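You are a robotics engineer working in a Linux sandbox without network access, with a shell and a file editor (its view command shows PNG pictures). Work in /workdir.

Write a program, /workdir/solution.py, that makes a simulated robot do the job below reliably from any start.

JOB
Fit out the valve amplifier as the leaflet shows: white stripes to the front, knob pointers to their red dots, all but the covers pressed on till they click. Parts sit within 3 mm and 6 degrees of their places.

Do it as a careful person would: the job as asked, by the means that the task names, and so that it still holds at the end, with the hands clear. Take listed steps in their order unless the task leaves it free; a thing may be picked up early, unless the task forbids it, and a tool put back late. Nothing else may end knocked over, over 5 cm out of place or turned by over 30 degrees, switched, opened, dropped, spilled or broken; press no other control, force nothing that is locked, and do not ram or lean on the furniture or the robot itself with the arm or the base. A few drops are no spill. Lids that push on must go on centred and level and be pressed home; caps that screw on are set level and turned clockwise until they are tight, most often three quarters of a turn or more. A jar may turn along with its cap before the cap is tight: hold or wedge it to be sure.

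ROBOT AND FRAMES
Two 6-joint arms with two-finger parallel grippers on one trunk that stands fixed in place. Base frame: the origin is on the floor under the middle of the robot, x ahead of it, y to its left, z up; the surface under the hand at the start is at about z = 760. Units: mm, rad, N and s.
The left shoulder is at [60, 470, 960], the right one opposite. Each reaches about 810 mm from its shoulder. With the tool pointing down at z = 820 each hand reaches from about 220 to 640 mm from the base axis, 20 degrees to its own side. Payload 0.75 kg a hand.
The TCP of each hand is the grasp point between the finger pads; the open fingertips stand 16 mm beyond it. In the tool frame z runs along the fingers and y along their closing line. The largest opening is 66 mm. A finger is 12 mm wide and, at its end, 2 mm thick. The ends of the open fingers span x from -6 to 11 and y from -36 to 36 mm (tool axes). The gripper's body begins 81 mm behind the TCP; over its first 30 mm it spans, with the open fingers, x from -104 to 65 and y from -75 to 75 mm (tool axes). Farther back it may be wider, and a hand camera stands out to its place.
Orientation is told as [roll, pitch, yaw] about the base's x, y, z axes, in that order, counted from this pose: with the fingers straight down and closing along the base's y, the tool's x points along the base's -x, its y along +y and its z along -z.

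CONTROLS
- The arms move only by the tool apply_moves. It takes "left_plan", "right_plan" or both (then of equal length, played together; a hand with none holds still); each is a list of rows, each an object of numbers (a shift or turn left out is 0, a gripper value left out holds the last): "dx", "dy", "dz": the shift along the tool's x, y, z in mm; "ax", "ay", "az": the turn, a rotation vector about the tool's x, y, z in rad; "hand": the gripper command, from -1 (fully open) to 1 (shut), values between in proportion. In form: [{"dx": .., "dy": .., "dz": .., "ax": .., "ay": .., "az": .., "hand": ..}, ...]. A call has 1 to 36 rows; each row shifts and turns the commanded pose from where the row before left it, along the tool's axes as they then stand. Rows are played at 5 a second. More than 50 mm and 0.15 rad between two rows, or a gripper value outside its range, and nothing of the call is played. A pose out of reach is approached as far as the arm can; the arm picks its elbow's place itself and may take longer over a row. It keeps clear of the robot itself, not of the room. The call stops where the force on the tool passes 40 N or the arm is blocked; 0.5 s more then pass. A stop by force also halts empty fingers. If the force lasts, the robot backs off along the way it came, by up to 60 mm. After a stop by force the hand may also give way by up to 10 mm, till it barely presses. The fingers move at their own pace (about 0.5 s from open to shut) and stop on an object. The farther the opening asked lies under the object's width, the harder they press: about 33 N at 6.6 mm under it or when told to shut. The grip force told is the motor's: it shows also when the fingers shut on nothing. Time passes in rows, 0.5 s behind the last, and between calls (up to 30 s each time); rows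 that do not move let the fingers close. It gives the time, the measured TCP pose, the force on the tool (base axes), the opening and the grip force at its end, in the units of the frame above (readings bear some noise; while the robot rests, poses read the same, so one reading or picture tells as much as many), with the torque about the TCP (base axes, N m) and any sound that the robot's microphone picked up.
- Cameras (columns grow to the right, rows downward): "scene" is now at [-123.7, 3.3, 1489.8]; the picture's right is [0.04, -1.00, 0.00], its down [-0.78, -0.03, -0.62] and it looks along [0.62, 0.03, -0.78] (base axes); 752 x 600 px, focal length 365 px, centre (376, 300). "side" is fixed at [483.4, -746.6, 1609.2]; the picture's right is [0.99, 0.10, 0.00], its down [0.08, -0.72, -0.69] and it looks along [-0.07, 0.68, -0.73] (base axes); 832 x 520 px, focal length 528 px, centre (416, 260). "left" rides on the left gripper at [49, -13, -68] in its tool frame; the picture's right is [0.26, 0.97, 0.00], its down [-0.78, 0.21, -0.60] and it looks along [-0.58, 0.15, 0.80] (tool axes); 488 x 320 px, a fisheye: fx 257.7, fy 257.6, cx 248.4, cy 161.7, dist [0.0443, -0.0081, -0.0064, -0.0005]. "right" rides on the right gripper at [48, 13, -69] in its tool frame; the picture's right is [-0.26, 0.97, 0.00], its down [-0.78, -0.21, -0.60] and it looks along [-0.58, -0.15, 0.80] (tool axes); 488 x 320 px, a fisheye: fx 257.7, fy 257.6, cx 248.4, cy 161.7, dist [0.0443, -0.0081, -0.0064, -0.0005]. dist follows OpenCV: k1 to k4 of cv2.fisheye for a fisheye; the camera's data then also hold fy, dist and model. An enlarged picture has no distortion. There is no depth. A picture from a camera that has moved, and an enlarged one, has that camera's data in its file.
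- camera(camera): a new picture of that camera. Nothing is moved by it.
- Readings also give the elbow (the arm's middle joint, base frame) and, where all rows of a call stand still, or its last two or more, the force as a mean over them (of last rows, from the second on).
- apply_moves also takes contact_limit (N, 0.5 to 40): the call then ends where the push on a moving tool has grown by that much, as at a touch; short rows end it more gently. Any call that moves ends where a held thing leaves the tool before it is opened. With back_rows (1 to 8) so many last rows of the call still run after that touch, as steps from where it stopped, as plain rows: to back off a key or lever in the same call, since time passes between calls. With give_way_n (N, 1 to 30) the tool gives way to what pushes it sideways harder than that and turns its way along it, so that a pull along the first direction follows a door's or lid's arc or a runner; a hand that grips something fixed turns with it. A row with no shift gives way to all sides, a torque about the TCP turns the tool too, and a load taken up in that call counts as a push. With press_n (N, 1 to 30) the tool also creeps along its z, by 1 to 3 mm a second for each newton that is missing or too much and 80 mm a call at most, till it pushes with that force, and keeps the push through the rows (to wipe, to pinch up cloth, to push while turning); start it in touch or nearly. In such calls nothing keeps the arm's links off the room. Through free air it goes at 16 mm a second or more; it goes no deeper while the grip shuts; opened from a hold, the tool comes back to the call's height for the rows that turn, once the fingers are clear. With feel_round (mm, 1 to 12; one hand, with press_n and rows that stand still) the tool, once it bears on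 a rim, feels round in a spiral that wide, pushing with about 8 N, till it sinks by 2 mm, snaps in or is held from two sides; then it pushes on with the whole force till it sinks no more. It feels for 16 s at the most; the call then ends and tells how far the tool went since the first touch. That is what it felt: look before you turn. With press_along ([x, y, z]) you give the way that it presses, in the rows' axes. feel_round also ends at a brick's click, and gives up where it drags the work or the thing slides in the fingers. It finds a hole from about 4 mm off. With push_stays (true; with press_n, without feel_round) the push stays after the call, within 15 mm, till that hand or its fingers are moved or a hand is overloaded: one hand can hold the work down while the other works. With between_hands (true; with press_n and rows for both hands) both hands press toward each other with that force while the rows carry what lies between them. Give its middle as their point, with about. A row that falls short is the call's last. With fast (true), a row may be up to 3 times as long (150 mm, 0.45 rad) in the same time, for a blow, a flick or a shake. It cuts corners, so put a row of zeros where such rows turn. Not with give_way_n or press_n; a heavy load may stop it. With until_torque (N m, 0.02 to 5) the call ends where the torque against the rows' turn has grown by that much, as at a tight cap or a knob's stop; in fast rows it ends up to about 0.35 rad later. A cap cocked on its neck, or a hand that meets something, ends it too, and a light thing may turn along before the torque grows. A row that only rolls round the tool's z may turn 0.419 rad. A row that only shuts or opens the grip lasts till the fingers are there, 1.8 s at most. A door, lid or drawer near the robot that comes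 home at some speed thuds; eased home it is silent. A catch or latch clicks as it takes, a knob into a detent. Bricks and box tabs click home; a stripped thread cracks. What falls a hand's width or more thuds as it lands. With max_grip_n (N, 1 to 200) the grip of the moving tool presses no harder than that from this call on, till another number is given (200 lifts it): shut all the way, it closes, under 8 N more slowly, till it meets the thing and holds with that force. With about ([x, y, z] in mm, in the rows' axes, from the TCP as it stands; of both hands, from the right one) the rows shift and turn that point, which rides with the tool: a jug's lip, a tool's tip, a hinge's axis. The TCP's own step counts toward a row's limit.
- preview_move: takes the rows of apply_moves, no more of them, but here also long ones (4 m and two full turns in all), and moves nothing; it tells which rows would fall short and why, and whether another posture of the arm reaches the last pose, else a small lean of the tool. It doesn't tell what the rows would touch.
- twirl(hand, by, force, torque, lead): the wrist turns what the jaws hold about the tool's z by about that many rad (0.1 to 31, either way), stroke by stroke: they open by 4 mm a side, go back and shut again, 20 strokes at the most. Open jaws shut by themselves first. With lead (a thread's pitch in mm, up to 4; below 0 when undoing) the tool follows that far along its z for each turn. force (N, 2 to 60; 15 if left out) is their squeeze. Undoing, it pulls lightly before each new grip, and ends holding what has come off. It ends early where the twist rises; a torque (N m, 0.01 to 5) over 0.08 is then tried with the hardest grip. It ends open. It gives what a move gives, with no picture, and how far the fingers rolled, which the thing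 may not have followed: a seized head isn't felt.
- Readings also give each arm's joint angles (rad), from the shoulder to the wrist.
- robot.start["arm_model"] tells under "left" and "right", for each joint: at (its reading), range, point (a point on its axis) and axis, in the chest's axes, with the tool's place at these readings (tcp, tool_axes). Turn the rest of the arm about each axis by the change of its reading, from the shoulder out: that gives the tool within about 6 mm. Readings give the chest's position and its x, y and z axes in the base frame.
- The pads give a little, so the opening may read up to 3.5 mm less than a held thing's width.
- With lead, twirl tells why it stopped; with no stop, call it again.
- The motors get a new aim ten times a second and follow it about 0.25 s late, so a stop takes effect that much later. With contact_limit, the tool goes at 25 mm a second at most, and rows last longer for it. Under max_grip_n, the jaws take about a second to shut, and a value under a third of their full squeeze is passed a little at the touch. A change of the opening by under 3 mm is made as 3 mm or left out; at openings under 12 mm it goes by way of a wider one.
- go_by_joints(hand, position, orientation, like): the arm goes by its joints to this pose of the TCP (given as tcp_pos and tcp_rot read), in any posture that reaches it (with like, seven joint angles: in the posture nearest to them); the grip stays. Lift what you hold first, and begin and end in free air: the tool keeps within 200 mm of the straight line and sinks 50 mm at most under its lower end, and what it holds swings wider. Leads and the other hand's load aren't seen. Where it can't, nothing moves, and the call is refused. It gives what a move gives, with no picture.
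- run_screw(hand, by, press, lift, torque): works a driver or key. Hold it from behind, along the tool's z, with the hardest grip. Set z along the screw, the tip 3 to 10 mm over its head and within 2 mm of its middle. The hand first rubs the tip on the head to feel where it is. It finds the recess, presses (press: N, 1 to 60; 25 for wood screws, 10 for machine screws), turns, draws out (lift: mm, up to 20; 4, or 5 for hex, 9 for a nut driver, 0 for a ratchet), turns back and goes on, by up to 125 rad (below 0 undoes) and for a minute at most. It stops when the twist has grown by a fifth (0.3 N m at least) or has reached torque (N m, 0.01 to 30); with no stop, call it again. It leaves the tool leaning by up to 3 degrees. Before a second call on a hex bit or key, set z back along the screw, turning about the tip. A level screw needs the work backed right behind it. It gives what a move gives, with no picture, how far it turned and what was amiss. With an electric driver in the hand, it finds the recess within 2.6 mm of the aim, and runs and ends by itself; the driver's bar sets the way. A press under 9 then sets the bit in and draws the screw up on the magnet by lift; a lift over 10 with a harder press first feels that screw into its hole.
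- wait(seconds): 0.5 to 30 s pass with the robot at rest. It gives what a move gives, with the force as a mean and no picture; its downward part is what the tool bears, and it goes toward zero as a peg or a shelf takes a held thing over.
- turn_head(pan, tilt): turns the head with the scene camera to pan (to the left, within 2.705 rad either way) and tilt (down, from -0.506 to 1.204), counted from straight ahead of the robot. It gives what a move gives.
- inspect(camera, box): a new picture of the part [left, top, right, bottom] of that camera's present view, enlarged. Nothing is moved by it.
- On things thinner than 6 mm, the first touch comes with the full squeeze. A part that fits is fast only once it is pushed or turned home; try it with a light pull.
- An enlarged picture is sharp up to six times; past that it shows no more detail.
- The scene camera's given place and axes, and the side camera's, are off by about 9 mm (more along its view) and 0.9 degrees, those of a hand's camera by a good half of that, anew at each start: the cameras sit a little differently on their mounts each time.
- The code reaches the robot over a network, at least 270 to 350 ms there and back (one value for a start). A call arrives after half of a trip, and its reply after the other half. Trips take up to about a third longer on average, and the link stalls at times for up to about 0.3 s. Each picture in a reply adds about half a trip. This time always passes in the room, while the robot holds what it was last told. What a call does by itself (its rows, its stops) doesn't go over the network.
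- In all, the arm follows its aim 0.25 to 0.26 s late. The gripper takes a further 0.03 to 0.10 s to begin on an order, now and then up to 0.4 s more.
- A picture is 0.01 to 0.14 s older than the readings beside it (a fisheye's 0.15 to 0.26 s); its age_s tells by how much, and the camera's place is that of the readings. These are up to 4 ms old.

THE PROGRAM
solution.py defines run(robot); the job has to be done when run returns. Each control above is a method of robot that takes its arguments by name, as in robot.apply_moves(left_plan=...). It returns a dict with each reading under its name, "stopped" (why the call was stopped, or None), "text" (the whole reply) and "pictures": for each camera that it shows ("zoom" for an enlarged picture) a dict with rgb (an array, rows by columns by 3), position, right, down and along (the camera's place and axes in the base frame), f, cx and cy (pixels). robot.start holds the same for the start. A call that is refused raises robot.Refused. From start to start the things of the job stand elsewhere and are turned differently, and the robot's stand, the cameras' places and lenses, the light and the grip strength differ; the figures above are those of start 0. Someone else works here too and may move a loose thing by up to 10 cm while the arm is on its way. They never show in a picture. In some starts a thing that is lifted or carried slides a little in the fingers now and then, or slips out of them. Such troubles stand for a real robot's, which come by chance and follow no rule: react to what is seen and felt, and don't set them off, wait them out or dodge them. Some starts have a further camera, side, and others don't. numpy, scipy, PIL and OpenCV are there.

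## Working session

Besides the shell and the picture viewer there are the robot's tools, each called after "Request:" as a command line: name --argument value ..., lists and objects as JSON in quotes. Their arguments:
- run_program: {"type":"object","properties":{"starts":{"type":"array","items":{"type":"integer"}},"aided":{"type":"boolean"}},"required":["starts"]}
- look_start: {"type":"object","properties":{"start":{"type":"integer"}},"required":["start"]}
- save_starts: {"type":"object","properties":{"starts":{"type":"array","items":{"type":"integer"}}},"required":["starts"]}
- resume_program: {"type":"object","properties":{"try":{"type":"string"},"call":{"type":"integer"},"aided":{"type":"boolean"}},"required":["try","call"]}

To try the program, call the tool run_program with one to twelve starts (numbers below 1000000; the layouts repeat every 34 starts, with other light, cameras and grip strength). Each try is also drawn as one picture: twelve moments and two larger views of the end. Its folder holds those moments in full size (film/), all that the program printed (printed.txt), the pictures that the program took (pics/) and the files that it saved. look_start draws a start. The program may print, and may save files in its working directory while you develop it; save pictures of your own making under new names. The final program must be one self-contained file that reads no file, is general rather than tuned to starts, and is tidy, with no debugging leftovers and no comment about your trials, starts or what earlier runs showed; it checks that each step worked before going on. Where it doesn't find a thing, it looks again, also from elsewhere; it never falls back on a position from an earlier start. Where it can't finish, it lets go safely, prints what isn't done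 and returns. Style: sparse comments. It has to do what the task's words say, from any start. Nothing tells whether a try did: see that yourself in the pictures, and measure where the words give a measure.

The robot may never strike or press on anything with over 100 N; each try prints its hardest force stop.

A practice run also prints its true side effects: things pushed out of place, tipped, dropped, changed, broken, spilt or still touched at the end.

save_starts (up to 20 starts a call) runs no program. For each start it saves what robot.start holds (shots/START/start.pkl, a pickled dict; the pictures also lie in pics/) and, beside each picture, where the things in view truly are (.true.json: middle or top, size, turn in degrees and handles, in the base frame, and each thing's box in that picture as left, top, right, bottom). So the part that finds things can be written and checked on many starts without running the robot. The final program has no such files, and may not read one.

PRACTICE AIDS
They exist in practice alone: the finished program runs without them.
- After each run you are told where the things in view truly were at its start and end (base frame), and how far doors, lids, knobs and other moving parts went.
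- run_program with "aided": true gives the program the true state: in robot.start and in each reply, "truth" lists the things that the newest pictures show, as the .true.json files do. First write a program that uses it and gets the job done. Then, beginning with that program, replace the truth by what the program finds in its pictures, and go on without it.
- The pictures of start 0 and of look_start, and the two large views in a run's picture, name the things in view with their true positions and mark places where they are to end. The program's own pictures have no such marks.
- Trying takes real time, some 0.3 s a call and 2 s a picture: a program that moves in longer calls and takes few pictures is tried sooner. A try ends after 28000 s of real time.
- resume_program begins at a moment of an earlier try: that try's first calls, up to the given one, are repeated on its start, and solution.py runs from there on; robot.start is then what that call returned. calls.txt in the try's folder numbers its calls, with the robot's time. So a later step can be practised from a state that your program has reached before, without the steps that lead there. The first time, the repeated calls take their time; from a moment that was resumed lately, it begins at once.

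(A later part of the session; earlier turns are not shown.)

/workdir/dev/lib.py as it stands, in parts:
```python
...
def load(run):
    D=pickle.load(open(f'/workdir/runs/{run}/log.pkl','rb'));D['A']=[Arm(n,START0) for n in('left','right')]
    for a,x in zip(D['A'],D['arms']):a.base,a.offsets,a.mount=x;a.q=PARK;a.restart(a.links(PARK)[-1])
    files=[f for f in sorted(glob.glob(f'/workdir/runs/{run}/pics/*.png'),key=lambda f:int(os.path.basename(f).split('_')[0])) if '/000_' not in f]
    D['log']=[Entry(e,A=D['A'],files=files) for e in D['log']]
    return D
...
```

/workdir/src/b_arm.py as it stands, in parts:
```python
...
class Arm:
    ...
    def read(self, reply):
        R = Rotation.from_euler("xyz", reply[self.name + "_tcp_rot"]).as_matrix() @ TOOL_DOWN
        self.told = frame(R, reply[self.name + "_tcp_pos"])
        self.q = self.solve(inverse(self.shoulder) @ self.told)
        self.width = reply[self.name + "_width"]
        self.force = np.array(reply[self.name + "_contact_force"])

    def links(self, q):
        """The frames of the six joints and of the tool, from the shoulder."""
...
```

```bash
cd /workdir && cat src/d_vision.py src/e_search.py
```

```text
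# ---------------------------------------------------------------- measuring a part

Fit = namedtuple("Fit", "pose share count by_view")
RAY_STEPS = 1.5 * 1.2 ** np.arange(34)


def in_sight(view, points, solids):
    """Which points the camera sees past these solids and the robot."""
    eye = view.pose[:3, 3]
    steps = RAY_STEPS[RAY_STEPS < norm(eye - points).min(initial=999) - 25]
    rays = points[:, None] + unit(eye - points)[:, None] * steps[:, None]
    free = distance_to(solids + view.robot, rays, 8.0) > 0.3 + 0.012 * steps
    return free.all(1) & view.inside(view.project(points), 3)


def edge_peaks(view, uv, normals, scale, reach):
    """The places (mm) and strengths of the best few edges across each point."""
    steps = np.arange(-reach, reach + 1e-6, np.clip(0.6 / np.median(scale), reach / 45, reach / 3))
    tensor = lookup(view.edges, uv[:, None] + (normals * scale[:, None])[:, None] * steps[:, None])
    nx, ny = normals.T[..., None]
    size = np.sqrt(tensor[..., 2]) + 1e-6
    response = (tensor[..., 0] * (nx * nx - ny * ny) + tensor[..., 1] * 2 * nx * ny) / size
    a, b, c = response[:, :-2], response[:, 1:-1], response[:, 2:]
    agreement = np.clip(b / size[:, 1:-1], 0, 1)
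    strength = (b > a) * (b >= c) * agreement ** 3 * b * b / (b * b + 0.03 ** 2)
    place = steps[1:-1] + (steps[1] - steps[0]) * np.clip((a - c) / 2 / np.minimum(a - 2 * b + c, -1e-9), -1, 1)
    best = np.argsort(-strength, 1)[:, :4]
    return np.take_along_axis(place, best, 1), np.take_along_axis(strength, best, 1)


def edge_evidence(kind, pose, view, solids, axes, reach):
    points, ways = kind.outline(apply(inverse(pose), view.pose[:3, 3]))
    points, ways = apply(pose, points), ways @ pose[:3, :3].T
    seen = in_sight(view, points, solids)
    if seen.sum() < 8:
        return None
    points, ways = points[seen], ways[seen]
    across = unit(np.cross(ways, view.pose[:3, 3] - points))
    uv = view.project(points)
    normals = unit(view.project(points + 0.1 * ways) - uv)[:, ::-1] * [1, -1]
    scale = ((view.project(points + 0.1 * across) - uv) * normals).sum(1) * 10
    place, strength = edge_peaks(view, uv, normals * np.sign(scale)[:, None], abs(scale), reach)
    R = axes[:3, :3]
    effect = np.c_[across @ R, np.cross(points - axes[:3, 3], across) @ R / 100]
    return effect, across @ view.pose[:3, :2], place, strength, np.hypot(0.35, 0.6 / scale)


def fit_edges(kind, pose, views, solids, axes, spread):
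    """Moves a part until its outline meets the edges in the views.

    spread tells how far it is expected to be off, along and about the given axes.
    The result holds the pose, the share of the outline that was found, how many of its
    points were in sight, and the pose as each view has it.
    """
    rng = np.random.default_rng(0)
    spread = np.r_[spread, np.repeat([view.slack for view in views], 2)]
    start, x = inverse(axes) @ pose, np.zeros(len(spread))
    wide = 2 * spread[:3].max() + 3
    for reach, tries in ((wide, 48), (min(wide, 5), 12), (2.5, 1)):
        found = [(i, e) for i, view in enumerate(views) if (e := edge_evidence(kind, pose, view, solids, axes, reach))]
        if not found:
            return Fit(pose, 0.0, 0, {})
        effect = np.concatenate([np.c_[e[0], np.kron(np.eye(len(views))[i], e[1])] for i, e in found])
        place, strength, noise = (np.concatenate([e[k] for _, e in found]) for k in (2, 3, 4))
        place = (place + (effect[:, :6] @ x[:6])[:, None]).astype(np.float32)
        guesses = x + rng.normal(size=(tries, len(x))) * spread * np.linspace(0, 1.3 * reach / wide, tries)[:, None]
        for blur in (0.22 * reach, 0.15 * reach, 0.1 * reach, 0.06 * reach, 0.03 * reach, 0, 0):
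            variance = (noise ** 2 + blur ** 2).astype(np.float32)[:, None]
            pull = strength * np.exp(-(place - (guesses @ effect.T).astype(np.float32)[..., None]) ** 2 / 2 / variance)
            weight = 0.25 * pull / variance
            normal = (effect.T * weight.sum(2)[:, None]) @ effect + np.diag(spread ** -2.0)
            guesses = np.linalg.solve(normal, ((weight * place).sum(2) @ effect)[..., None])[..., 0]
        support = pull.max(2).sum(1)
        best = np.argmax(support - 2 * ((guesses / spread) ** 2).sum(1))
        x = guesses[best]
        pose = axes @ nudge(x) @ start
    by_view = {views[i]: shift(*views[i].pose[:3, :2] @ x[6 + 2 * i:8 + 2 * i]) @ pose for i, _ in found}
    return Fit(pose, support[best] / len(noise), len(noise), by_view)


def mark_contrast(kind, fit, solids):
    """For each degree about the part's axis: how much it looks like the stripe or pointer, and how well it shows."""
    angles = np.radians(np.arange(360))
    out, sideways = circle(angles), circle(angles + PI / 2)
    if kind is KNOB:
        line, normals, width, sign = out[:, None] * np.arange(6, 12.0)[:, None] + 16.8 * Z, 0 * out + Z, 2.0, -1
    else:
        line, normals, width, sign = out[:, None] * 15.1 + np.arange(14, 25, 2)[:, None] * Z, out, 3.0, 1
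    across = width * np.array([-0.85, -0.3, 0, 0.3, 0.85])
    strip = line[:, :, None] + sideways[:, None, None] * across[:, None]
    total, weights = np.zeros(360), np.zeros(360)
    for view, pose in fit.by_view.items():
        eye = apply(inverse(pose), view.pose[:3, 3])
        to_eye = unit(eye - line[:, 3])
        seen = in_sight(view, apply(pose, line[::3].reshape(-1, 3)), solids).reshape(120, -1).repeat(3, 0)
        seen &= ((to_eye * normals).sum(1) > 0.12)[:, None]
        light = np.log(view.sample(view.rgb, apply(pose, strip))[..., 1:].mean(-1).clip(0) + 20) * sign
        contrast = (light[..., 1:4].mean(-1) - light[..., [0, 4]].max(-1)).clip(-0.1, 1)
        pixels = width * view.focal[0] / norm(eye) * norm(np.cross(sideways, to_eye))
        weight = (seen.sum(1) >= 4) * (abs((sideways * to_eye).sum(1)) < 0.85) * np.clip(pixels - 1.5, 0, 8) ** 2
        total += weight * (contrast * seen).sum(1) / np.maximum(seen.sum(1), 1)
        weights += weight
    return total / (weights + 0.5), weights


def end_for_end(kind, pose):
    return pose @ shift(z=kind.length) @ turn(0, PI)


def closed_end_evidence(fit, solids):
    """Above zero if a shield shows its vent hole at its top or its thin rim at its foot."""
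    out, total = circle(np.arange(24) * PI / 12), 0
    radii = np.array([[4.5, 5, 5.5], [8.5, 9, 9.5], [12.5, 13, 13.5], [17.5, 17.7, 17.9]])
    for view, pose in fit.by_view.items():
        for sign, end in ((1, pose), (-1, end_for_end(SHIELD, pose))):
            face = end @ shift(z=SHIELD.length)
            eye = apply(inverse(face), view.pose[:3, 3])
            pixels = 7 * view.focal[0] / norm(eye) * unit(eye)[2]
            seen = in_sight(view, apply(face, 9 * out), solids)
            if pixels > 2 and seen.sum() > 16:
                light = np.log(view.sample(view.rgb, apply(face, out[seen, None, None] * radii[..., None])) + 20.0).mean(2)
                steps = np.diff(light @ [[1 / 3, -3], [1 / 3, 0], [1 / 3, 3]], axis=1)
                vent, rim = norm(np.median(steps[:, ::2] - steps[:, 1:2], 0)) * [1, 0.5]
                total += sign * min(pixels - 2, 6) * (vent - rim) / (vent + rim + 0.1)
    return total


def adopt_fit(part, fit, solids):
    """Gives the part the fitted pose, with x toward its mark. Tells whether the mark was seen."""
    part.pose = fit.pose
    if part.kind is SHIELD:
        part.closed_end = min(part.closed_end, 6) + closed_end_evidence(fit, solids)
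        if part.closed_end < 0:
            part.pose, part.closed_end = end_for_end(SHIELD, fit.pose), -part.closed_end
    if part.kind in (COVER, SHIELD):
        return True
    score, weights = mark_contrast(part.kind, fit, solids)
    peak = score.argmax()
    if score[peak] > {DRIVER: 0.2, RECTIFIER: 0.24, KNOB: 0.2}.get(part.kind, 0.3):
        near = np.arange(-7, 8)
        mass = (score[(peak + near) % 360] - score[peak] / 3).clip(0)
        part.pose = fit.pose @ turn(2, np.radians(peak + mass @ near / mass.sum()))
        part.keyed = True
        return True
    if part.keyed and np.roll(weights, 25)[:51].min() > 8:
        part.forget_mark()
    if not part.keyed:
        part.unseen = (part.unseen if (part.unseen & (weights < 4)).any() else True) & (weights < 4)
        hiding = ndimage.gaussian_filter1d(part.unseen * 1.0, 30, mode="wrap").argmax()
        part.pose, part.unseen = fit.pose @ turn(2, np.radians(hiding)), np.roll(part.unseen, -hiding)
    return False


# ---------------------------------------------------------------- finding the parts

# Coolness, redness and lightness against the mats and the table: mean and spread.
TONES = {"ground": ((-0.02, -0.01, 0.15), (0.06, 0.025, 0.4)),
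         "red": ((-0.33, 0.48, -0.5), (0.2, 0.17, 0.35)),
         "blue": ((0.98, 0.03, -0.1), (0.22, 0.06, 0.35)),
         "brown": ((-0.24, 0.08, -0.42), (0.11, 0.035, 0.3)),
         "cream": ((0.15, -0.06, 0.55), (0.08, 0.025, 0.35)),
         "black": ((0.26, 0.02, -0.6), (0.11, 0.035, 0.25)),
         "hollow": ((0.22, 0.0, -0.4), (0.13, 0.035, 0.45)),
         "glass": ((0.22, 0.01, -0.25), (0.1, 0.035, 0.3)),
         "mirror": ((0.28, 0.0, 0.03), (0.08, 0.03, 0.3)),
         "steel": ((0.26, 0.0, 0.3), (0.1, 0.03, 0.4))}
COLOURS = list(TONES)
CELL = 4.0
Sighting = namedtuple("Sighting", "score kind fit")


def covered(view, solids):
    """Which pixels show one of these solids."""
    mask = np.zeros(view.green.shape, np.uint8)
    for solid in solids:
        points = solid.surface(max(6, solid.reach / 10))
        halves = [points[::2], points[1::2]] if isinstance(solid, Fingers) else [points]
        for local in (apply(inverse(view.pose), half) for half in halves):
            local = local[local[:, 2] > 0.2 * norm(local)]
            if len(local):
                cv2.fillConvexPoly(mask, cv2.convexHull(view.pixel(local).astype(np.int32)), 1)
    return cv2.dilate(mask, np.ones((3, 3))) > 0


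@lru_cache(20)
def tones(view):
    red, green, blue = np.moveaxis(np.log(cv2.GaussianBlur(np.float32(view.rgb), (0, 0), 0.8) + 8), -1, 0)
    tone = np.dstack([blue - red, red - 1.7 * green + 0.7 * blue, green])
    ground = plane_grid(4 * Z, (135, 450), 15).reshape(-1, 3)
    ground = ground[in_sight(view, ground, CHASSIS)]
    ground = ground[np.argsort(norm(ground - view.pose[:3, 3]))[:400]]
    samples = view.sample(tone, ground) if len(ground) > 20 else tone.reshape(-1, 3)
    return tone - np.float32([*np.median(samples[:, :2], 0), np.percentile(samples[:, 2], 40)])


def colour_evidence(tone):
    """For each colour: up to 1 where the tone is that colour's, down to -1 where it is the ground's."""
    tone = np.moveaxis(tone, -1, 0).copy()
    evidence = np.array([np.log(0.012 + np.exp(-0.5 * sum(((t - m) / s) ** 2 for t, m, s in zip(tone, *model)))) / 4
                         for model in TONES.values()])
    evidence -= evidence[0]
    evidence[COLOURS.index("mirror")] = 0.6 + 0.2 * evidence[COLOURS.index("mirror")]
    return evidence


def near_views(views, point):
    return [view for view in views if view.inside(view.project(point), -20) and norm(view.pose[:3, 3] - point) < 2 * view.focal[0]]


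def find_mat(kind, side, views, solids):
    """A mat is darker than the table all along its edges."""
    middle = np.array([0, 290 * side, MAT_Z])
    area, views = plane_grid(middle, (240, 220), 2), near_views(views, middle)
    steps = 0
    for view in views:
        light = view.sample(np.where(covered(view, solids + view.robot), np.nan, tones(view)[..., 2]), area)
        light[~view.inside(view.project(area))] = np.nan
        steps = steps + np.nan_to_num(np.dstack(np.gradient(light))).clip(-0.1, 0.1)
    guesses = []
    for yaw in np.radians(np.arange(-30, 31)):
        grid = plane_grid(0, (180, 170), 2)
        outside = (kind.solids(turn(2, yaw) @ shift(z=-4))[0].distance(grid) / 4).clip(-1, 1)
        score = cv2.matchTemplate(steps, np.dstack(np.gradient(outside)).astype(np.float32), cv2.TM_CCORR)
        i, j = np.unravel_index(score.argmax(), score.shape)
        guesses.append((score.max(), yaw, area[i + grid.shape[0] // 2, j + grid.shape[1] // 2]))
    _, yaw, place = max(guesses)
    pose = shift(*place[:2]) @ turn(2, yaw)
    return fit_edges(kind, pose, views, solids, pose, (2, 2, 0.3, 0.1, 0.1, 1))


def colour_volume(views, area, solids):
    """The views' mean evidence for each colour, in cells above the area."""
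    cells = (area[:, :, None] + np.arange(27)[:, None] * CELL * Z).astype(np.float32)
    standing = [solid for solid in solids if solid.half[2] > Tray.RIM / 2]
    total, count = np.zeros((len(COLOURS), *cells.shape[:3]), np.float32), np.zeros(cells.shape[:3], np.float32)
    strips = [np.s_[..., j:j + 20, :] for j in range(0, cells.shape[1], 20)]
    for view in views:
        free, evidence = np.float32(~covered(view, standing + view.robot)), colour_evidence(tones(view))
        for strip in strips:
            local = apply(inverse(view.pose), cells[:, strip[1]]).astype(np.float32)
            uv = view.pixel(local)
            seen = lookup(free, uv) * (norm(local) < 2 * view.focal[0])
            if seen.any():
                total[strip] += [lookup(image, uv) * seen for image in evidence]
                count[strip] += seen
    for strip in strips:
        inside = distance_to(solids, cells[:, strip[1]], 1.0) < -1
        total[strip] = np.where(inside, -1, total[strip] / np.maximum(count[strip] + 0.5, 2.5))
    return total


def resting_poses(kind):
    if kind is COVER:
        return [turn(2, yaw) for yaw in np.arange(9) * PI / 18]
    poses = [turn(2, yaw) @ shift(-kind.length / 2, 0, kind.radius) @ turn(1, PI / 2) for yaw in np.arange(24) * PI / 12]
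    return poses + [shift()] + ([end_for_end(kind, shift())] if kind is CAPACITOR else [])


def colour_weights(colours):
    """Weights that keep a small patch of colour from being outvoted by the large ones."""
    names, index, counts = np.unique(colours, return_inverse=True, return_counts=True)
    weights = counts[index] ** -0.5
    return np.array([COLOURS.index(name) for name in names])[index], weights / weights.sum()


def tell_tale(kind, pose, eye=None):
    """The part's skin and colours. A standing shield's side mirrors the ground, so only its top counts."""
    points, colours = kind.skin(eye)
    if kind is SHIELD and abs(pose[2, 2]) > 0.85:
        top = np.concatenate([radius * circle(np.arange(16) * PI / 8) for radius in (10, 13, 16)]) + kind.length * Z
        return top, np.full(len(top), "steel")
    return points, colours


def likely_poses(kind, volume, area, count):
    rim = 13
    nx, ny = np.array(area.shape[:2]) - 2 * rim
    poses = [shift(z=floor) @ pose for pose in resting_poses(kind) for floor in (0, MAT_Z + 1)]
    scores = np.zeros((len(poses), nx, ny), np.float32)
    for score, pose in zip(scores, poses):
        points, colours = tell_tale(kind, pose)
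        colours, weights = colour_weights(colours)
        points = points - 3 * unit(points - kind.length / 2 * Z)
        cells = (apply(pose, points) / CELL + [rim, rim, 0]).round().astype(int)
        for colour, weight, (i, j, k) in zip(colours[::3], weights[::3], cells[::3]):
            score += np.float32(3 * weight) * volume[colour, i:i + nx, j:j + ny, k]
    found = []
    for group in np.split(np.arange(len(poses)), [48, 50]):
        best = scores[group].max(0, initial=-1)
        best -= ndimage.grey_opening(np.pad(best, 15, "edge"), 15)[15:-15, 15:-15].clip(0)
        for i, j in np.argwhere(((best == ndimage.maximum_filter(best, 7)) & (best > 0.05))[1:-1, 1:-1]) + 1:
            found.append((best[i, j], shift(*area[i + rim, j + rim]) @ poses[group[scores[group, i, j].argmax()]]))
    return sorted(found, key=lambda each: -each[0])[:count]


def colour_match(kind, fit, solids):
    """How well the part's colours show where they should; the worst colour counts most."""
    colours, values = [], []
    for view, pose in fit.by_view.items():
        points, names = tell_tale(kind, pose, apply(inverse(pose), view.pose[:3, 3]))
        seen = in_sight(view, apply(pose, points), solids)
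        if seen.any():
            evidence = colour_evidence(view.sample(tones(view), apply(pose, points[seen])))
            values += [evidence[COLOURS.index(name), i] for i, name in enumerate(names[seen])]
            colours += list(names[seen])
    means = [np.mean(values, where=np.equal(colours, name)) for name in set(colours) if colours.count(name) > len(colours) / 20]
    return (min(means) + np.mean(means)) / 2 if means else -1


def pin_glint(fit, solids):
    """How speckled the pictures are where the pins should be, from 0 to 1."""
    pins = np.concatenate([8.7 * circle(np.arange(32) * PI / 16) + z * Z for z in (4, 7)])
    glints = []
    for view, pose in fit.by_view.items():
        seen = in_sight(view, apply(pose, pins), solids + [Solid(pose, 11, 60, 14.8)])
        if seen.sum() > 20:
            glints.append(np.ptp(np.percentile(view.sample(tones(view), apply(pose, pins[seen]))[:, 2], [10, 90])))
    return min(np.median(glints) / 0.5, 1) if glints else 0.5


def overlap(kind, pose, solids):
    points = apply(pose, kind.skin()[0])
    return -min(distance_to(solids, points, 1.0).min(), points[:, 2].min())


def examine(kind, pose, views, solids):
    middle, upright = apply(pose, kind.length / 2 * Z), abs(pose[2, 2]) > 0.85
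    spread = (2, 2, 3, 1.5, 1.5, 6) if upright else (2.5, 2.5, 2, 5, 5, 10)
    fit = fit_edges(kind, pose, near_views(views, middle), solids, shift(*middle), spread)
    score = min(fit.share, 0.6) * (0.3 + colour_match(kind, fit, solids)) * min(fit.count / 150, 1)
    if kind is POWER and not upright:
        score *= 0.6 + 0.5 * pin_glint(fit, solids)
    return Sighting(score * np.interp(overlap(kind, fit.pose, solids), (2.5, 9), (1, 0)), kind, fit)


def polish(kind, pose, views, solids):
    """Examines the part also a little farther along its axis, and end for end."""
    if abs(pose[2, 2]) > 0.85:
        poses = [pose @ shift(z=along) for along in (0, -6, 6, 12)]
    else:
        poses = [each @ shift(z=along) for each in (pose, end_for_end(kind, pose)) for along in (0, -5, 5)]
    return max((examine(kind, each, views, solids) for each in poses), key=lambda each: each.score)


def find_parts(views, wanted, solids, area):
    """Finds parts of the wanted kinds (a list, with repeats) besides the known solids; the surest first."""
    found, wanted = [], list(wanted)

    def known(but=None):
        return solids + [s for each in found if each is not but for s in each.kind.solids(each.fit.pose)]

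    for least in (0.38, 0.32, 0.26, 0.21):
        if not wanted:
            break
        guesses = [(examine(kind, pose, views, known()), score)
                   for volume in [colour_volume(views, area, known())] for kind in dict.fromkeys(wanted)
                   for score, pose in likely_poses(kind, volume, area, 2 * wanted.count(kind) + 3)]
        for (score, kind, fit), colour in sorted(guesses, key=lambda guess: -guess[0].score):
            if kind in wanted and max(score, colour * fit.share) > least / 3 and overlap(kind, fit.pose, known()) < 10:
                sighting = polish(kind, fit.pose, views, known())
                if sighting.score > least:
                    found.append(sighting)
                    wanted.remove(kind)
    parts = []
    for each in found:
        best = polish(each.kind, each.fit.pose, views, known(each))
        parts.append(Part(best.kind, best.fit.pose))
        parts[-1].score = best.score  #dbg
        adopt_fit(parts[-1], best.fit, known(each))
    tones.cache_clear()
    return parts
```

```bash
cd /workdir && cat dev/debug.py dev/e6.py dev/lib.py dev/sum.sh dev/ed.py
```

```text
import sys,pickle,time,traceback
np.set_printoptions(suppress=True,linewidth=200)
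def from_truth(views,truth,W):
    K={k.name:k for k in(COVER,CAPACITOR,RECTIFIER,POWER,DRIVER,KNOB,SHIELD)};parts=[];A=[];B=[]
    truth=[t for t in truth if t['name'] in K]
    for t in sorted(truth,key=lambda t:(t['tilt']>30,t['size'][2])):
        k=K[t['name']];c=apply(W,t['centre'])
        if A:
            w=1/(norm(np.array(A)-c)+50)**2;c=c+w@(np.array(B)-A)/w.sum()*[1,1,0]
        vs=[v for v in views if v.inside(v.project(c),15) and (v.dist is None or norm(v.pose[:3,3]-c)<520)];S=CHASSIS+[s for p in parts for s in p.solids()]
        if t['tilt']<30:
            f=fit_edges(k,shift(*c)@turn(2,np.radians(t['yaw']))@shift(z=-k.length/2),vs,S,shift(*c),np.array([4,4,1,1,1,3.]))
        else:
            fs=[fit_edges(k,shift(*c)@turn(2,h)@turn(1,np.radians(t['tilt']))@shift(z=-k.length/2),vs[:4],S,shift(*c),np.array([2,2,1,2,2,12.])) for h in np.arange(16)*PI/8]
            f=max(fs,key=lambda f:f.share);f=fit_edges(k,f.pose,vs,S,shift(*c),np.array([2,2,1,3,3,5.]))
        p=Part(k,f.pose);adopt_fit(p,f,S);p.share=f.share;p.truth=t;parts.append(p)
        if t['tilt']<30:A.append(apply(W,t['centre']));B.append(p.centre)
    return parts
class Spy:
    def __init__(s,robot,job):s.r=robot;s.n=s.np=0;s.job=job;s.start=robot.start;s.Refused=robot.Refused;s.last=robot.start;s.truth=robot.start.get('truth')
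    def __getattr__(s,n):
        def f(**k):
            s.n+=1;r=getattr(s.r,n)(**k);s.np+=len(r.get('pictures') or {})
            if 't' in r:s.last=r
            if r.get('truth'):s.truth=r['truth']
            if n in('apply_moves','go_by_joints','wait'):
                ex=[l for l in r['text'].split('\n') if not l.startswith(('t:','left_','right_','chest','head','stops so far','left joints','right joints'))]
                if s.n%150==0:s.job.save()
                if ex:s.job.say('TEXT',n[:4],*[l[:110] for l in ex])
            return r
        return f
class Debug(Job):
    def __init__(s,robot):
        s.f=open('notes.txt','w');s.log=[];s.fits=[];s.servo=[];s.presses=[];s.extra={};s.t0=time.process_time()
        super().__init__(Spy(robot,s))
    def say(s,*a):
        print(' '.join(f"[{s.robot.last['t']:.0f}|{time.process_time()-s.t0:.0f}] {' '.join(str(np.round(x,2 if np.size(x)==1 else 1) if isinstance(x,(np.ndarray,float,np.floating)) else x) for x in a)}".split()),file=s.f,flush=True)
    def note_view(s,v,pic):
        pic=dict(pic);pic.pop('rgb');pic['call']=s.robot.np-1;v.n=len(s.log)
        s.log.append(dict(cam=v.camera,tag=[f.name for f in traceback.extract_stack()[-6:-2]],t=s.robot.last['t'],pic=pic,pose=v.pose,tools=[b.pose for b in s.arms],qs=[b.q for b in s.arms],widths=[b.width for b in s.arms],truth=s.robot.truth))
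    def note_fit(s,part,fit,views):
        m=''
        if part.kind not in(COVER,SHIELD) and fit.count:
            sc,w=mark_contrast(part.kind,fit,s.things(part));m=f'mark {(sc.argmax()+180)%360-180} {sc.max():.2f}'
        s.say(' fit',len(s.fits),nudge_of(inverse(part.pose)@fit.pose),fit.share,fit.count,m,*[norm((p-fit.pose)[:3,3]) for p in fit.by_view.values()])
        s.fits.append(dict(kind=part.kind.name,start=part.pose,pose=fit.pose,views=[v.n for v in views],slack=[v.slack for v in views],by={v.n:p for v,p in fit.by_view.items()},others=[(p.kind.name,p.pose) for p in s.loose+s.fitted+s.mats if p is not part]))
    def note_servo(s,a,path):
        s.servo.append(dict(arm=a.name,q=a.q,aim=a.aim,heading=a.heading,step=path[-1]-path[max(len(path)-2,0)],goal=path[-1],t=s.robot.last['t'],err=nudge_of(inverse(a.pose_at(path[-1]))@a.pose),werr=(a.pose-a.pose_at(path[-1]))[:3,3],n=len(path),load=a.part and a.part.kind.name,F=a.force,T=s.robot.last[a.name+'_ft_torque']))
    def note_press(s,a,force,start):
        s.presses.append(dict(arm=a.name,q=a.q,aim=a.aim,heading=a.heading,force=force,F=a.force,T=s.robot.last[a.name+'_ft_torque'],hold=a.hold,start=start,pose=a.pose))
        s.say('  press',force,(a.pose-start)[:3,3],nudge_of(a.pose@inverse(start))[3:],'F',a.force)
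    def note_plan(s,part,plan):
        s.say('PLAN',part.kind.name,part.centre,'up' if part.upright else 'lying',part.keyed,plan.arm.name,plan.cost,*[f'h{apply(g,PAD[:3,3])[2]:.0f}/t{np.degrees(np.arccos(np.clip(-g[2,2],-1,1))):.0f}' for g in plan.grasps])
    def note_still(s,part,fit):
        d=norm((fit.pose-part.pose)[:3,3]);s.extra.setdefault('still',[]).append((part.kind.name,part.pose,fit.pose,fit.share,fit.count,len(s.log)))
        if fit.count>=50 and (fit.share<.24 or d>4):s.say('STILL?',part.kind.name,part.centre,fit.share,fit.count,d)
    def note_survey(s,views):
        s.extra.setdefault('surveys',[]).append(dict(views=[v.n for v in views],loose=[(p.kind.name,p.pose) for p in s.loose],fitted=[(p.kind.name,p.pose) for p in s.fitted],mats=[p.pose for p in s.mats]))
        s.say('SURVEY missing',*[k.name for k in s.missing()],'min',min([p.score for p in s.loose if hasattr(p,'score')],default=0.),'mats',*[np.r_[m.centre[:2],np.degrees(np.arctan2(m.pose[1,0],m.pose[0,0]))] for m in s.mats])
    def truthW(s):
        o=np.mean([a.base[:3,3]-a.shoulder[:3,3] for a in s.arms],0);return shift(o[0],o[1],-760)
    def save(s):
        pickle.dump(dict(log=s.log,fits=s.fits,servo=s.servo,presses=s.presses,W=s.truthW(),arms=[(a.base,a.offsets,a.mount) for a in s.arms],truth=s.robot.start.get('truth'),**s.extra),open('log.pkl','wb'))
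ATTEMPTS=6
def run(robot):
    s=Debug(robot)
    try:
        s.start_up()
        for step in STEPS:
            for slot in step:
                if s.robot.last['t']>3000:return
                try:s.fit(slot,step[-1])
                except Setback as e:
                    s.say('GAVE UP',slot.kind.name,e)
                    if s.holder():return
    except Exception:s.say(traceback.format_exc())
    finally:s.save()
import glob,pickle,sys,os,time
for f in sorted(glob.glob('/workdir/src/*.py'))+['/workdir/dev/debug.py']: exec(compile(open(f).read(),f,'exec'))
np.set_printoptions(precision=2,suppress=True,linewidth=200)
KINDS_BY={k.name:k for k in(COVER,CAPACITOR,RECTIFIER,POWER,DRIVER,KNOB,SHIELD,TRAY,MAT)}
START0=pickle.load(open('/workdir/shots/0/start.pkl','rb'))
class Entry(dict):
    def __missing__(e,k):
        assert k=='v',k
        if 'jpg' in e['pic']:e['pic']['rgb']=cv2.imdecode(e['pic']['jpg'],1)
        if 'call' in e['pic']:e['pic']['rgb']=cv2.imread(e['files'][e['pic']['call']])[:,:,::-1]
        v=e['v']=View(e['pic']);v.pose=e['pose'];v.camera=e['cam']
        for a,T,w,q in zip(e['A'],e['tools'],e['widths'],e['qs']):
            h=gripper_solids(T,w+2);v.robot+=h[:1] if a.name==e['cam'] else h+arm_solids(a,q)
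        return v
def load(run):
    D=pickle.load(open(f'/workdir/runs/{run}/log.pkl','rb'));D['A']=[Arm(n,START0) for n in('left','right')]
    for a,x in zip(D['A'],D['arms']):a.base,a.offsets,a.mount=x;a.q=PARK;a.restart(a.links(PARK)[-1])
    files=[f for f in sorted(glob.glob(f'/workdir/runs/{run}/pics/*.png'),key=lambda f:int(os.path.basename(f).split('_')[0])) if '/000_' not in f]
    D['log']=[Entry(e,A=D['A'],files=files) for e in D['log']]
    return D
def survey_of(D):return [e['v'] for e in D['log'] if e['tag']=='survey' or 'survey_views' in e['tag']]
def sheet(ims,n,name,w=None):
    if w:ims=[cv2.resize(i,(w,int(w*i.shape[0]/i.shape[1])),interpolation=cv2.INTER_AREA) for i in ims]
    H=max(i.shape[0] for i in ims);W=max(i.shape[1] for i in ims)
    ims=[np.pad(i,((0,H-i.shape[0]),(0,W-i.shape[1]),(0,0))) for i in ims];ims+=[ims[0]*0]*(-len(ims)%n)
    cv2.imwrite('/workdir/v/'+name,np.vstack([np.hstack(ims[i:i+n]) for i in range(0,len(ims),n)])[:,:,::-1].clip(0,255).astype('u1'))
def overlay(v,items,solids=[],crop=None,out=400):
    im=v.rgb;o=np.zeros(2);k=1
    if crop is not None:
        c,size=crop;uv=v.project(c);h=size/2/norm(c-v.pose[:3,3])*v.focal[0];o=uv-h;k=out/2/h
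        im=cv2.warpAffine(im,np.array([[k,0,-o[0]*k],[0,k,-o[1]*k]]),(out,out),flags=cv2.INTER_CUBIC)
    im=np.ascontiguousarray(im.clip(0,255).astype('u1'))
    for kind,pose in items:
        p=apply(pose,kind.outline(apply(inverse(pose),v.pose[:3,3]))[0]);p=p[in_sight(v,p,solids)]
        for u in (v.project(p)-o)*k:cv2.circle(im,tuple(int(x*8) for x in u),6,(0,255,0),-1,cv2.LINE_AA,3)
    return im
sys.path.insert(0,'/workdir/dev');import kin
def plot(series,w=620,h=330,title='',line=False):
    im=np.full((h,w,3),255,'u1');P=np.concatenate([np.c_[x,y] for x,y in series]);lo,hi=P.min(0),P.max(0);d=(hi-lo)*.06+1e-9;lo,hi=lo-d,hi+d
    f=lambda x,y:(int((x-lo[0])/(hi[0]-lo[0])*w),int(h-(y-lo[1])/(hi[1]-lo[1])*h))
    for ax in(0,1):
        st=10**np.floor(np.log10((hi-lo)[ax]/3));st*=5 if (hi-lo)[ax]/st>20 else 2 if (hi-lo)[ax]/st>10 else 1
        for v in np.arange(np.ceil(lo[ax]/st),hi[ax]/st)*st:
            a,b=(f(v,lo[1]),f(v,hi[1])) if ax==0 else (f(lo[0],v),f(hi[0],v));cv2.line(im,a,b,(220,220,220));cv2.putText(im,f'{v:g}',(a[0]+1,a[1]-2),0,.35,(0,0,0))
    for (x,y),c in zip(series,[(220,0,0),(0,0,220),(0,160,0),(220,140,0),(160,0,160),(0,160,160),(0,0,0),(120,120,120)]*5):
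        for i,p in enumerate(zip(x,y)):
            cv2.circle(im,f(*p),2,c,-1)
            if line and i:cv2.line(im,f(x[i-1],y[i-1]),f(*p),c)
    cv2.putText(im,title,(40,14),0,.5,(0,0,0));cv2.rectangle(im,(0,0),(w-1,h-1),(0,0,0));return im
def fitpics(D,i,out=330,size=None,which='by'):
    f=D['fits'][i];k=KINDS_BY[f['kind']];S=CHASSIS+[s for n,p in f['others'] for s in KINDS_BY[n].solids(p)];c=apply(f['pose'],k.length/2*Z)
    return [overlay(D['log'][n]['v'],[(k,f['by'].get(n,f['pose']) if which=='by' else f[which])] if which else [],S,(c,size or k.length+30),out) for n in f['views']]
def socket_offsets(v,search=6):
    out=[];step=.25;g=plane_grid(0,10.6,step)
    tp=(np.clip((norm(g[:,:,None]-PIN_HOLES).min(2)-1.5)/.8+.5,0,1)*(0.35+0.65*np.clip((norm(g)-4.2)/1.5+0.5,0,1))).astype('f4')
    for i,s in enumerate(SOCKETS):
        if not v.inside(v.project(s+PIN_HOLES)).all():continue
        sc=cv2.matchTemplate(v.sample(v.green,plane_grid(s,10.6+search,step)),tp,cv2.TM_CCOEFF_NORMED);a,b=np.unravel_index(sc.argmax(),sc.shape)
        if sc[a,b]>.75:out.append((i,(np.array([a,b])-(len(sc)-1)/2)*step))
    return out
def recal(D):
    "old logs: take joint angles from the pictures' told poses and calibrate again"
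    for k,a in enumerate(D['A']):
        E=[e for e in D['log'] if e['cam']==a.name]
        M=np.array([inverse(a.shoulder@a.links(e['qs'][k])[-1])@e['v'].told for e in E]);m=M[0]@nudge(np.median([nudge_of(inverse(M[0])@x) for x in M],0));S=[]
        for e in E:
            e['q2']=a.solve(inverse(a.shoulder)@e['v'].told@inverse(m))
            if (e['tag']=='cal' or 'calibrate_arm' in e['tag']) and (mk:=locate_camera(e['v'])):S.append((e['q2'],e['v'],*mk))
        a.res=calibrate(a,S,shift(*a.base[:2,3],199.9),m)
        for e in E:
            T=a.pose_at(e['q2']);e['v'].pose=T@a.mount;e['v'].robot=gripper_solids(T,e['widths'][k]+2)[:1]
def sv(n):
    S=pickle.load(open(f'/workdir/sv/{n}.pkl','rb'));V=[]
    for pic,pose,cam,robot in S['views']:
        if 'jpg' in pic:pic['rgb']=cv2.imdecode(pic['jpg'],1)
        v=View(pic);v.pose,v.camera,v.robot=pose,cam,robot;V.append(v)
    P=[]
    for name,pose,keyed,share,truth in S['parts']:p=Part(KINDS_BY[name],pose);p.keyed,p.share,p.truth=keyed,share,truth;P.append(p)
    A=[Arm(n,START0) for n in('left','right')]
    for a,x in zip(A,S['arms']):a.base,a.offsets,a.mount=x;a.q=PARK;a.restart(a.links(PARK)[-1])
    return V,P,A
SV=sorted(int(os.path.basename(f)[:-4]) for f in glob.glob('/workdir/sv/*.pkl'))
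def found(n):
    D=pickle.load(open(f'/workdir/sv/{n}.found','rb'));F=[]
    for k,T,keyed in D['parts']:F.append(Part(KINDS_BY[k],T));F[-1].keyed=keyed
    return F,[Part(k,T) for k,T in zip((TRAY,MAT),D['mats'])]
def topmap(F,M,labels={},k=1.4):
    c=M[0].centre;im=np.full((int(330*k),int(270*k),3),255,'u1');f=lambda p:np.stack([(c[1]+140-p[...,1])*k,(c[0]+160-p[...,0])*k],-1).astype('i4')
    for s in M[0].solids():cv2.polylines(im,[cv2.convexHull(f(s.surface(3 if s.radius else 50)))],True,(150,100,40),1)
    for p in F:
        col={CAPACITOR:(60,90,255),DRIVER:(230,40,40),RECTIFIER:(160,100,20)}.get(p.kind,(90,90,90))
        for s in p.solids():cv2.polylines(im,[cv2.convexHull(f(s.surface(3)))],True,col,2)
    for p,t in labels.items():cv2.putText(im,t,tuple(map(int,f(p.centre)-[14,-4])),0,.45,(0,0,0),1)
    return im
for r in /workdir/runs/$1*; do echo "== ${r##*/} placed $(grep -c CHECK $r/notes.txt) $(tail -1 $r/notes.txt | cut -c1-40)"; grep -E "SETBACK|GAVE|SURVEY|STILL|BLOCKER|ASIDE|Trace|TEXT" $r/notes.txt | grep -v "heard: snap" | sed 's/ mats.*//' | cut -c1-${2:-130} | awk '{k=$2 $3 $4 $5 $6 $7; if(c[k]++<2)print}' | head -${3:-16}; done
def edit(p,*pairs):
    p=p if p.startswith('/') else '/workdir/src/'+p;s=open(p).read()
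    for a,b in pairs:
        if isinstance(a,tuple):i=s.index(a[0]);j=s.index(a[1],i+1) if a[1] else len(s);s=s[:i]+b+s[j:]
        else:assert s.count(a)==1,(a,s.count(a));s=s.replace(a,b)
    open(p,'w').write(s)
```

```bash
cd /workdir && ls runs/029_start10/ && grep -n "leant\|hardest" runs/029_start10/notes.txt | head -5 | cut -c1-400; grep -n "leant\|hardest" runs/029_start25/notes.txt | head -5 | cut -c1-400; sed -n 1,14p runs/029_start10/notes.txt | cut -c1-300; sed -n 1,16p runs/029_start25/notes.txt | cut -c1-300; cat runs/029_start10/printed.txt | head
```

```text
calls.txt
film
film.png
log.pkl
notes.txt
pics
printed.txt
solution.py
29:[393|55] TEXT appl the left forearm leant on something, up to 42 N hardest press of base, trunk or arm so far: 38 N stopped in row 10 (left hand): the arm was blocked (forearm on something outside); the commanded pose is now t
30:[394|55] TEXT wait the left forearm leant on something, up to 9 N hardest press of base, trunk or arm so far: 38 N
31:[396|55] TEXT appl the left forearm leant on something, up to 14 N hardest press of base, trunk or arm so far: 38 N stopped in row 3 (left hand): the arm was blocked (forearm on something outside); the commanded pose is now th
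32:[397|55] TEXT wait hardest press of base, trunk or arm so far: 38 N
33:[404|55] TEXT appl hardest press of base, trunk or arm so far: 38 N
4:[293|99] TEXT appl the left forearm leant on something, up to 74 N hardest press of base, trunk or arm so far: 33 N stopped in row 11 (left hand): the arm was blocked; the commanded pose is now the measured one
5:[294|99] TEXT wait the left forearm leant on something, up to 27 N hardest press of base, trunk or arm so far: 33 N
6:[300|99] TEXT appl hardest press of base, trunk or arm so far: 33 N
7:[301|99] TEXT wait hardest press of base, trunk or arm so far: 33 N
8:[306|99] TEXT appl hardest press of base, trunk or arm so far: 33 N
[55|2] cal 8 2.13
[103|4] cal 8 2.29
[213|52] SURVEY missing min 0.32 mats [ 31.1 282.1 1.7] [ 8.1 -293.9 -11. ]
[213|53] PLAN transformer cover [ 85.6 -364.7 30.9] up True right 9.96 h33/t45 h34/t30
[252|53] fit 0 [-0.6 1. 1. 0.1 -0.1 -0.2] 0.82 129 0.01 1.99
[259|53] pick pick [ 0.6 -0.6 1.4 0.2 0.3 -0.4] [-5.2 -3.3 3.2]
[259|53] settled 0 [ 0.5 -0.7 -1.4]
[262|53] width 52.9
[266|53] fit 1 [-0. 0. 0.1 -0.3 -0.4 0.1] 0.78 125 0.07 1.44
[266|53] PLAN transformer cover [ 83.9 -365. 60.1] up True right 9.15 h31/t45 h34/t30
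[280|53] fit 2 [ 0.8 -0.1 0.2 0.1 -0. 0.6] 0.83 216 0.01 0.85
[289|53] meet [-0.4 -0.8 1.1 0.3 -0.2 0.3]
[292|53] settled 1 [0.1 0.5 0.6]
[295|53] widths 52.9 52.9
[54|2] cal 8 3.57
[101|4] cal 8 1.36
[212|97] SURVEY missing power valve min 0.22 mats [ -1.2 302. -0. ] [ 9.8 -278.6 -2.4]
[293|99] TEXT appl the left forearm leant on something, up to 74 N hardest press of base, trunk or arm so far: 33 N stopped in row 11 (left hand): the arm was blocked; the commanded pose is now the measured one
[294|99] TEXT wait the left forearm leant on something, up to 27 N hardest press of base, trunk or arm so far: 33 N
[300|99] TEXT appl hardest press of base, trunk or arm so far: 33 N
[301|99] TEXT wait hardest press of base, trunk or arm so far: 33 N
[306|99] TEXT appl hardest press of base, trunk or arm so far: 33 N
[308|99] TEXT wait hardest press of base, trunk or arm so far: 33 N
[314|99] TEXT appl hardest press of base, trunk or arm so far: 33 N
[315|99] TEXT wait hardest press of base, trunk or arm so far: 33 N
[316|99] TEXT appl hardest press of base, trunk or arm so far: 33 N
[317|99] TEXT wait hardest press of base, trunk or arm so far: 33 N
[323|99] TEXT appl hardest press of base, trunk or arm so far: 33 N
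[324|99] TEXT wait hardest press of base, trunk or arm so far: 33 N
[330|99] TEXT appl hardest press of base, trunk or arm so far: 33 N
```

View /workdir/start0/pics/000_side.png

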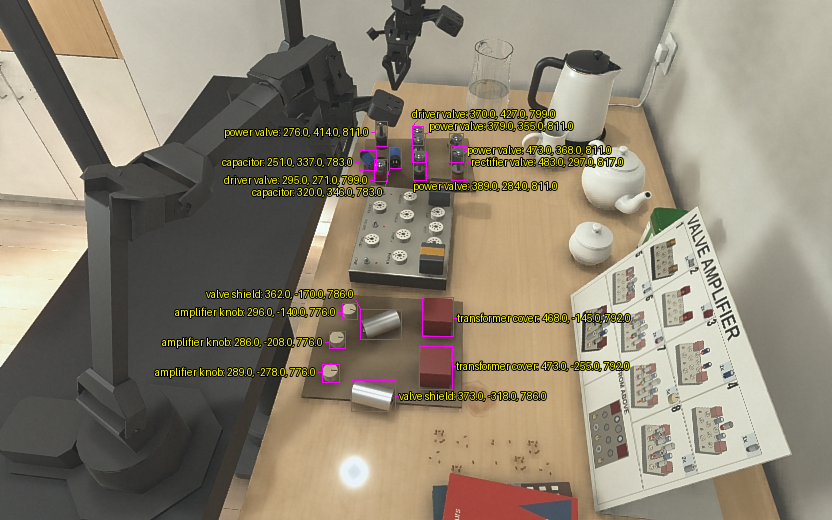

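```bash
cd /workdir && sed -n 20,40p runs/029_start10/notes.txt | cut -c1-260; grep -n "t=39[0-9]\| 39[0-9]\.[0-9]" runs/029_start10/calls.txt | head -20 | cut -c1-250; head -5 runs/029_start10/calls.txt | cut -c1-250; grep -n "leant" runs/029_start25/notes.txt | cut -c1-300
```

```text
[335|54] fit 5 [-0.3 -0.5 -0. -1.4 -0.4 -0. ] 0.88 210 0.28 0.04
[339|54] settled 0 [-0.2 0.6 0.4]
[342|54] probe 1 [ 0.6 0.3 -5.7 0.1 -0.2 -0.1] [ 1.7 -1.8 3.1]
[346|54] down [ 1. 0.3 0. -0.2 0.1 -0. ] [-0.2 -0.3 3.1]
[349|54] press 4 [ 0.3 -0.1 -0.1] [-0.1 -0.3 0.1] F [ 2.5 -2.3 8.8]
[365|54] fit 6 [-0.1 -0.5 -0.7 0.2 -0.2 -0.2] 0.83 156 0.03
[365|54] CHECK transformer cover True False [-0.1 -0.5 -0.7] 0.0
[365|54] STILL? valve shield [ -5.9 -400. 26.1] 0.58 158 5.28
[365|54] STILL? valve shield [ 31.9 -211.3 26.1] 0.1 143 0.24
[393|55] TEXT appl the left forearm leant on something, up to 42 N hardest press of base, trunk or arm so far: 38 N stopped in row 10 (left hand): the arm was blocked (forearm on something outside); the commanded pose is now t
[394|55] TEXT wait the left forearm leant on something, up to 9 N hardest press of base, trunk or arm so far: 38 N
[396|55] TEXT appl the left forearm leant on something, up to 14 N hardest press of base, trunk or arm so far: 38 N stopped in row 3 (left hand): the arm was blocked (forearm on something outside); the commanded pose is now th
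[397|55] TEXT wait hardest press of base, trunk or arm so far: 38 N
[404|55] TEXT appl hardest press of base, trunk or arm so far: 38 N
[405|55] TEXT wait hardest press of base, trunk or arm so far: 38 N
[409|55] TEXT appl hardest press of base, trunk or arm so far: 38 N
[411|55] TEXT wait hardest press of base, trunk or arm so far: 38 N
[414|55] TEXT appl hardest press of base, trunk or arm so far: 38 N
[416|55] TEXT wait hardest press of base, trunk or arm so far: 38 N
[421|55] TEXT appl hardest press of base, trunk or arm so far: 38 N
[423|55] TEXT wait hardest press of base, trunk or arm so far: 38 N
208:208 393.0 s apply_moves
209:209 394.4 s wait
210:210 395.7 s apply_moves
211:211 397.1 s wait
1 2.1 s go_by_joints
2 4.3 s go_by_joints
3 5.7 s turn_head
4 6.1 s camera
5 6.6 s inspect
4:[293|99] TEXT appl the left forearm leant on something, up to 74 N hardest press of base, trunk or arm so far: 33 N stopped in row 11 (left hand): the arm was blocked; the commanded pose is now the measured one
5:[294|99] TEXT wait the left forearm leant on something, up to 27 N hardest press of base, trunk or arm so far: 33 N
37:[402|117] TEXT appl the left forearm leant on something, up to 20 N hardest press of base, trunk or arm so far: 33 N stopped in row 14 (left hand): the arm was blocked (forearm on something outside); the commanded pose is now t
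38:[403|117] TEXT wait the left forearm leant on something, up to 13 N hardest press of base, trunk or arm so far: 33 N
39:[404|117] TEXT appl the left forearm leant on something, up to 23 N hardest press of base, trunk or arm so far: 33 N stopped in row 3 (left hand): the arm was blocked (forearm on something outside); the commanded pose is now th
40:[406|117] TEXT wait the left forearm leant on something, up to 6 N hardest press of base, trunk or arm so far: 33 N
41:[408|117] TEXT appl the left forearm leant on something, up to 6 N hardest press of base, trunk or arm so far: 33 N
```

```bash
cd /workdir && cat > /tmp/a.py <<'E'
exec(open('/workdir/dev/lib.py').read())
for run,ts in (('029_start10',(393,)),('029_start25',(293,402))):
    D=load(run);a=D['A'][0];print(run,a.base[:3,3],np.degrees(np.arctan2(a.base[1,0],a.base[0,0])))
    for t in ts:
        for e in D['servo']:
            if abs(e['t']-t)<16 and e['arm']=='left':
                L=a.links(e['q']+a.offsets)
                print(round(e['t']),e['q'],'elbow',(a.base@L[2])[:3,3].round(),'wrist',(a.base@L[4])[:3,3].round(),'tcp',(a.base@L[6])[:3,3].round(),e['n'])
        print()
E
python3 /tmp/a.py; ls runs/029_start25/film
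```

```text
029_start10 [-425.17  447.02  200.73] 0.9414273979841561
378 [ 0.62  0.65  1.07 -0.63  1.45 -2.87] elbow [-236.  318.  403.] wrist [  9. 150. 359.] tcp [ 75. 237. 192.] 30
384 [ 0.12  0.6   1.09  0.01  1.87 -1.45] elbow [-207.  425.  414.] wrist [ 89. 395. 380.] tcp [ 12. 391. 195.] 17
390 [-0.18  0.11  1.87  0.35  1.49 -0.52] elbow [-335.  466.  492.] wrist [-65. 520. 373.] tcp [-102.  434.  197.] 11
405 [0.21 0.45 1.24 0.01 1.26 2.39] elbow [-243.  412.  444.] wrist [ 49. 356. 408.] tcp [ 88. 337. 213.] 28

029_start25 [-314.37  444.25  200.03] 1.3925398836788365
289 [-1.22  0.27  2.41  0.95  1.31  1.48] elbow [-271.  573.  474.] wrist [-228.  701.  206.] tcp [-97. 578. 120.] 53
301 [ 1.31  0.51  1.33 -0.27  1.53  2.26] elbow [-259.  254.  433.] wrist [-179.  -24.  353.] tcp [-150.   39.  166.] 24
308 [-0.03 -0.05  1.96  0.17  0.96  2.78] elbow [-270.  447.  503.] wrist [ 13. 462. 403.] tcp [ 62. 429. 213.] 17

397 [-0.13 -0.01  1.95  0.04  1.25 -1.88] elbow [-260.  453.  501.] wrist [ 17. 495. 393.] tcp [  2. 477. 195.] 15
410 [ 0.36 -0.43  2.31 -0.1   1.49 -0.35] elbow [-381.  468.  498.] wrist [-112.  374.  404.] tcp [-160.  403.  212.] 10
416 [0.64 0.74 0.89 0.29 1.85 1.76] elbow [-113.  303.  382.] wrist [132. 131. 366.] tcp [ 35. 123. 191.] 17

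00_0s.png
01_47s.png
02_100s.png
03_175s.png
04_306s.png
05_490s.png
06_750s.png
07_928s.png
08_1141s.png
09_1405s.png
10_1730s.png
11_2069s.png
```

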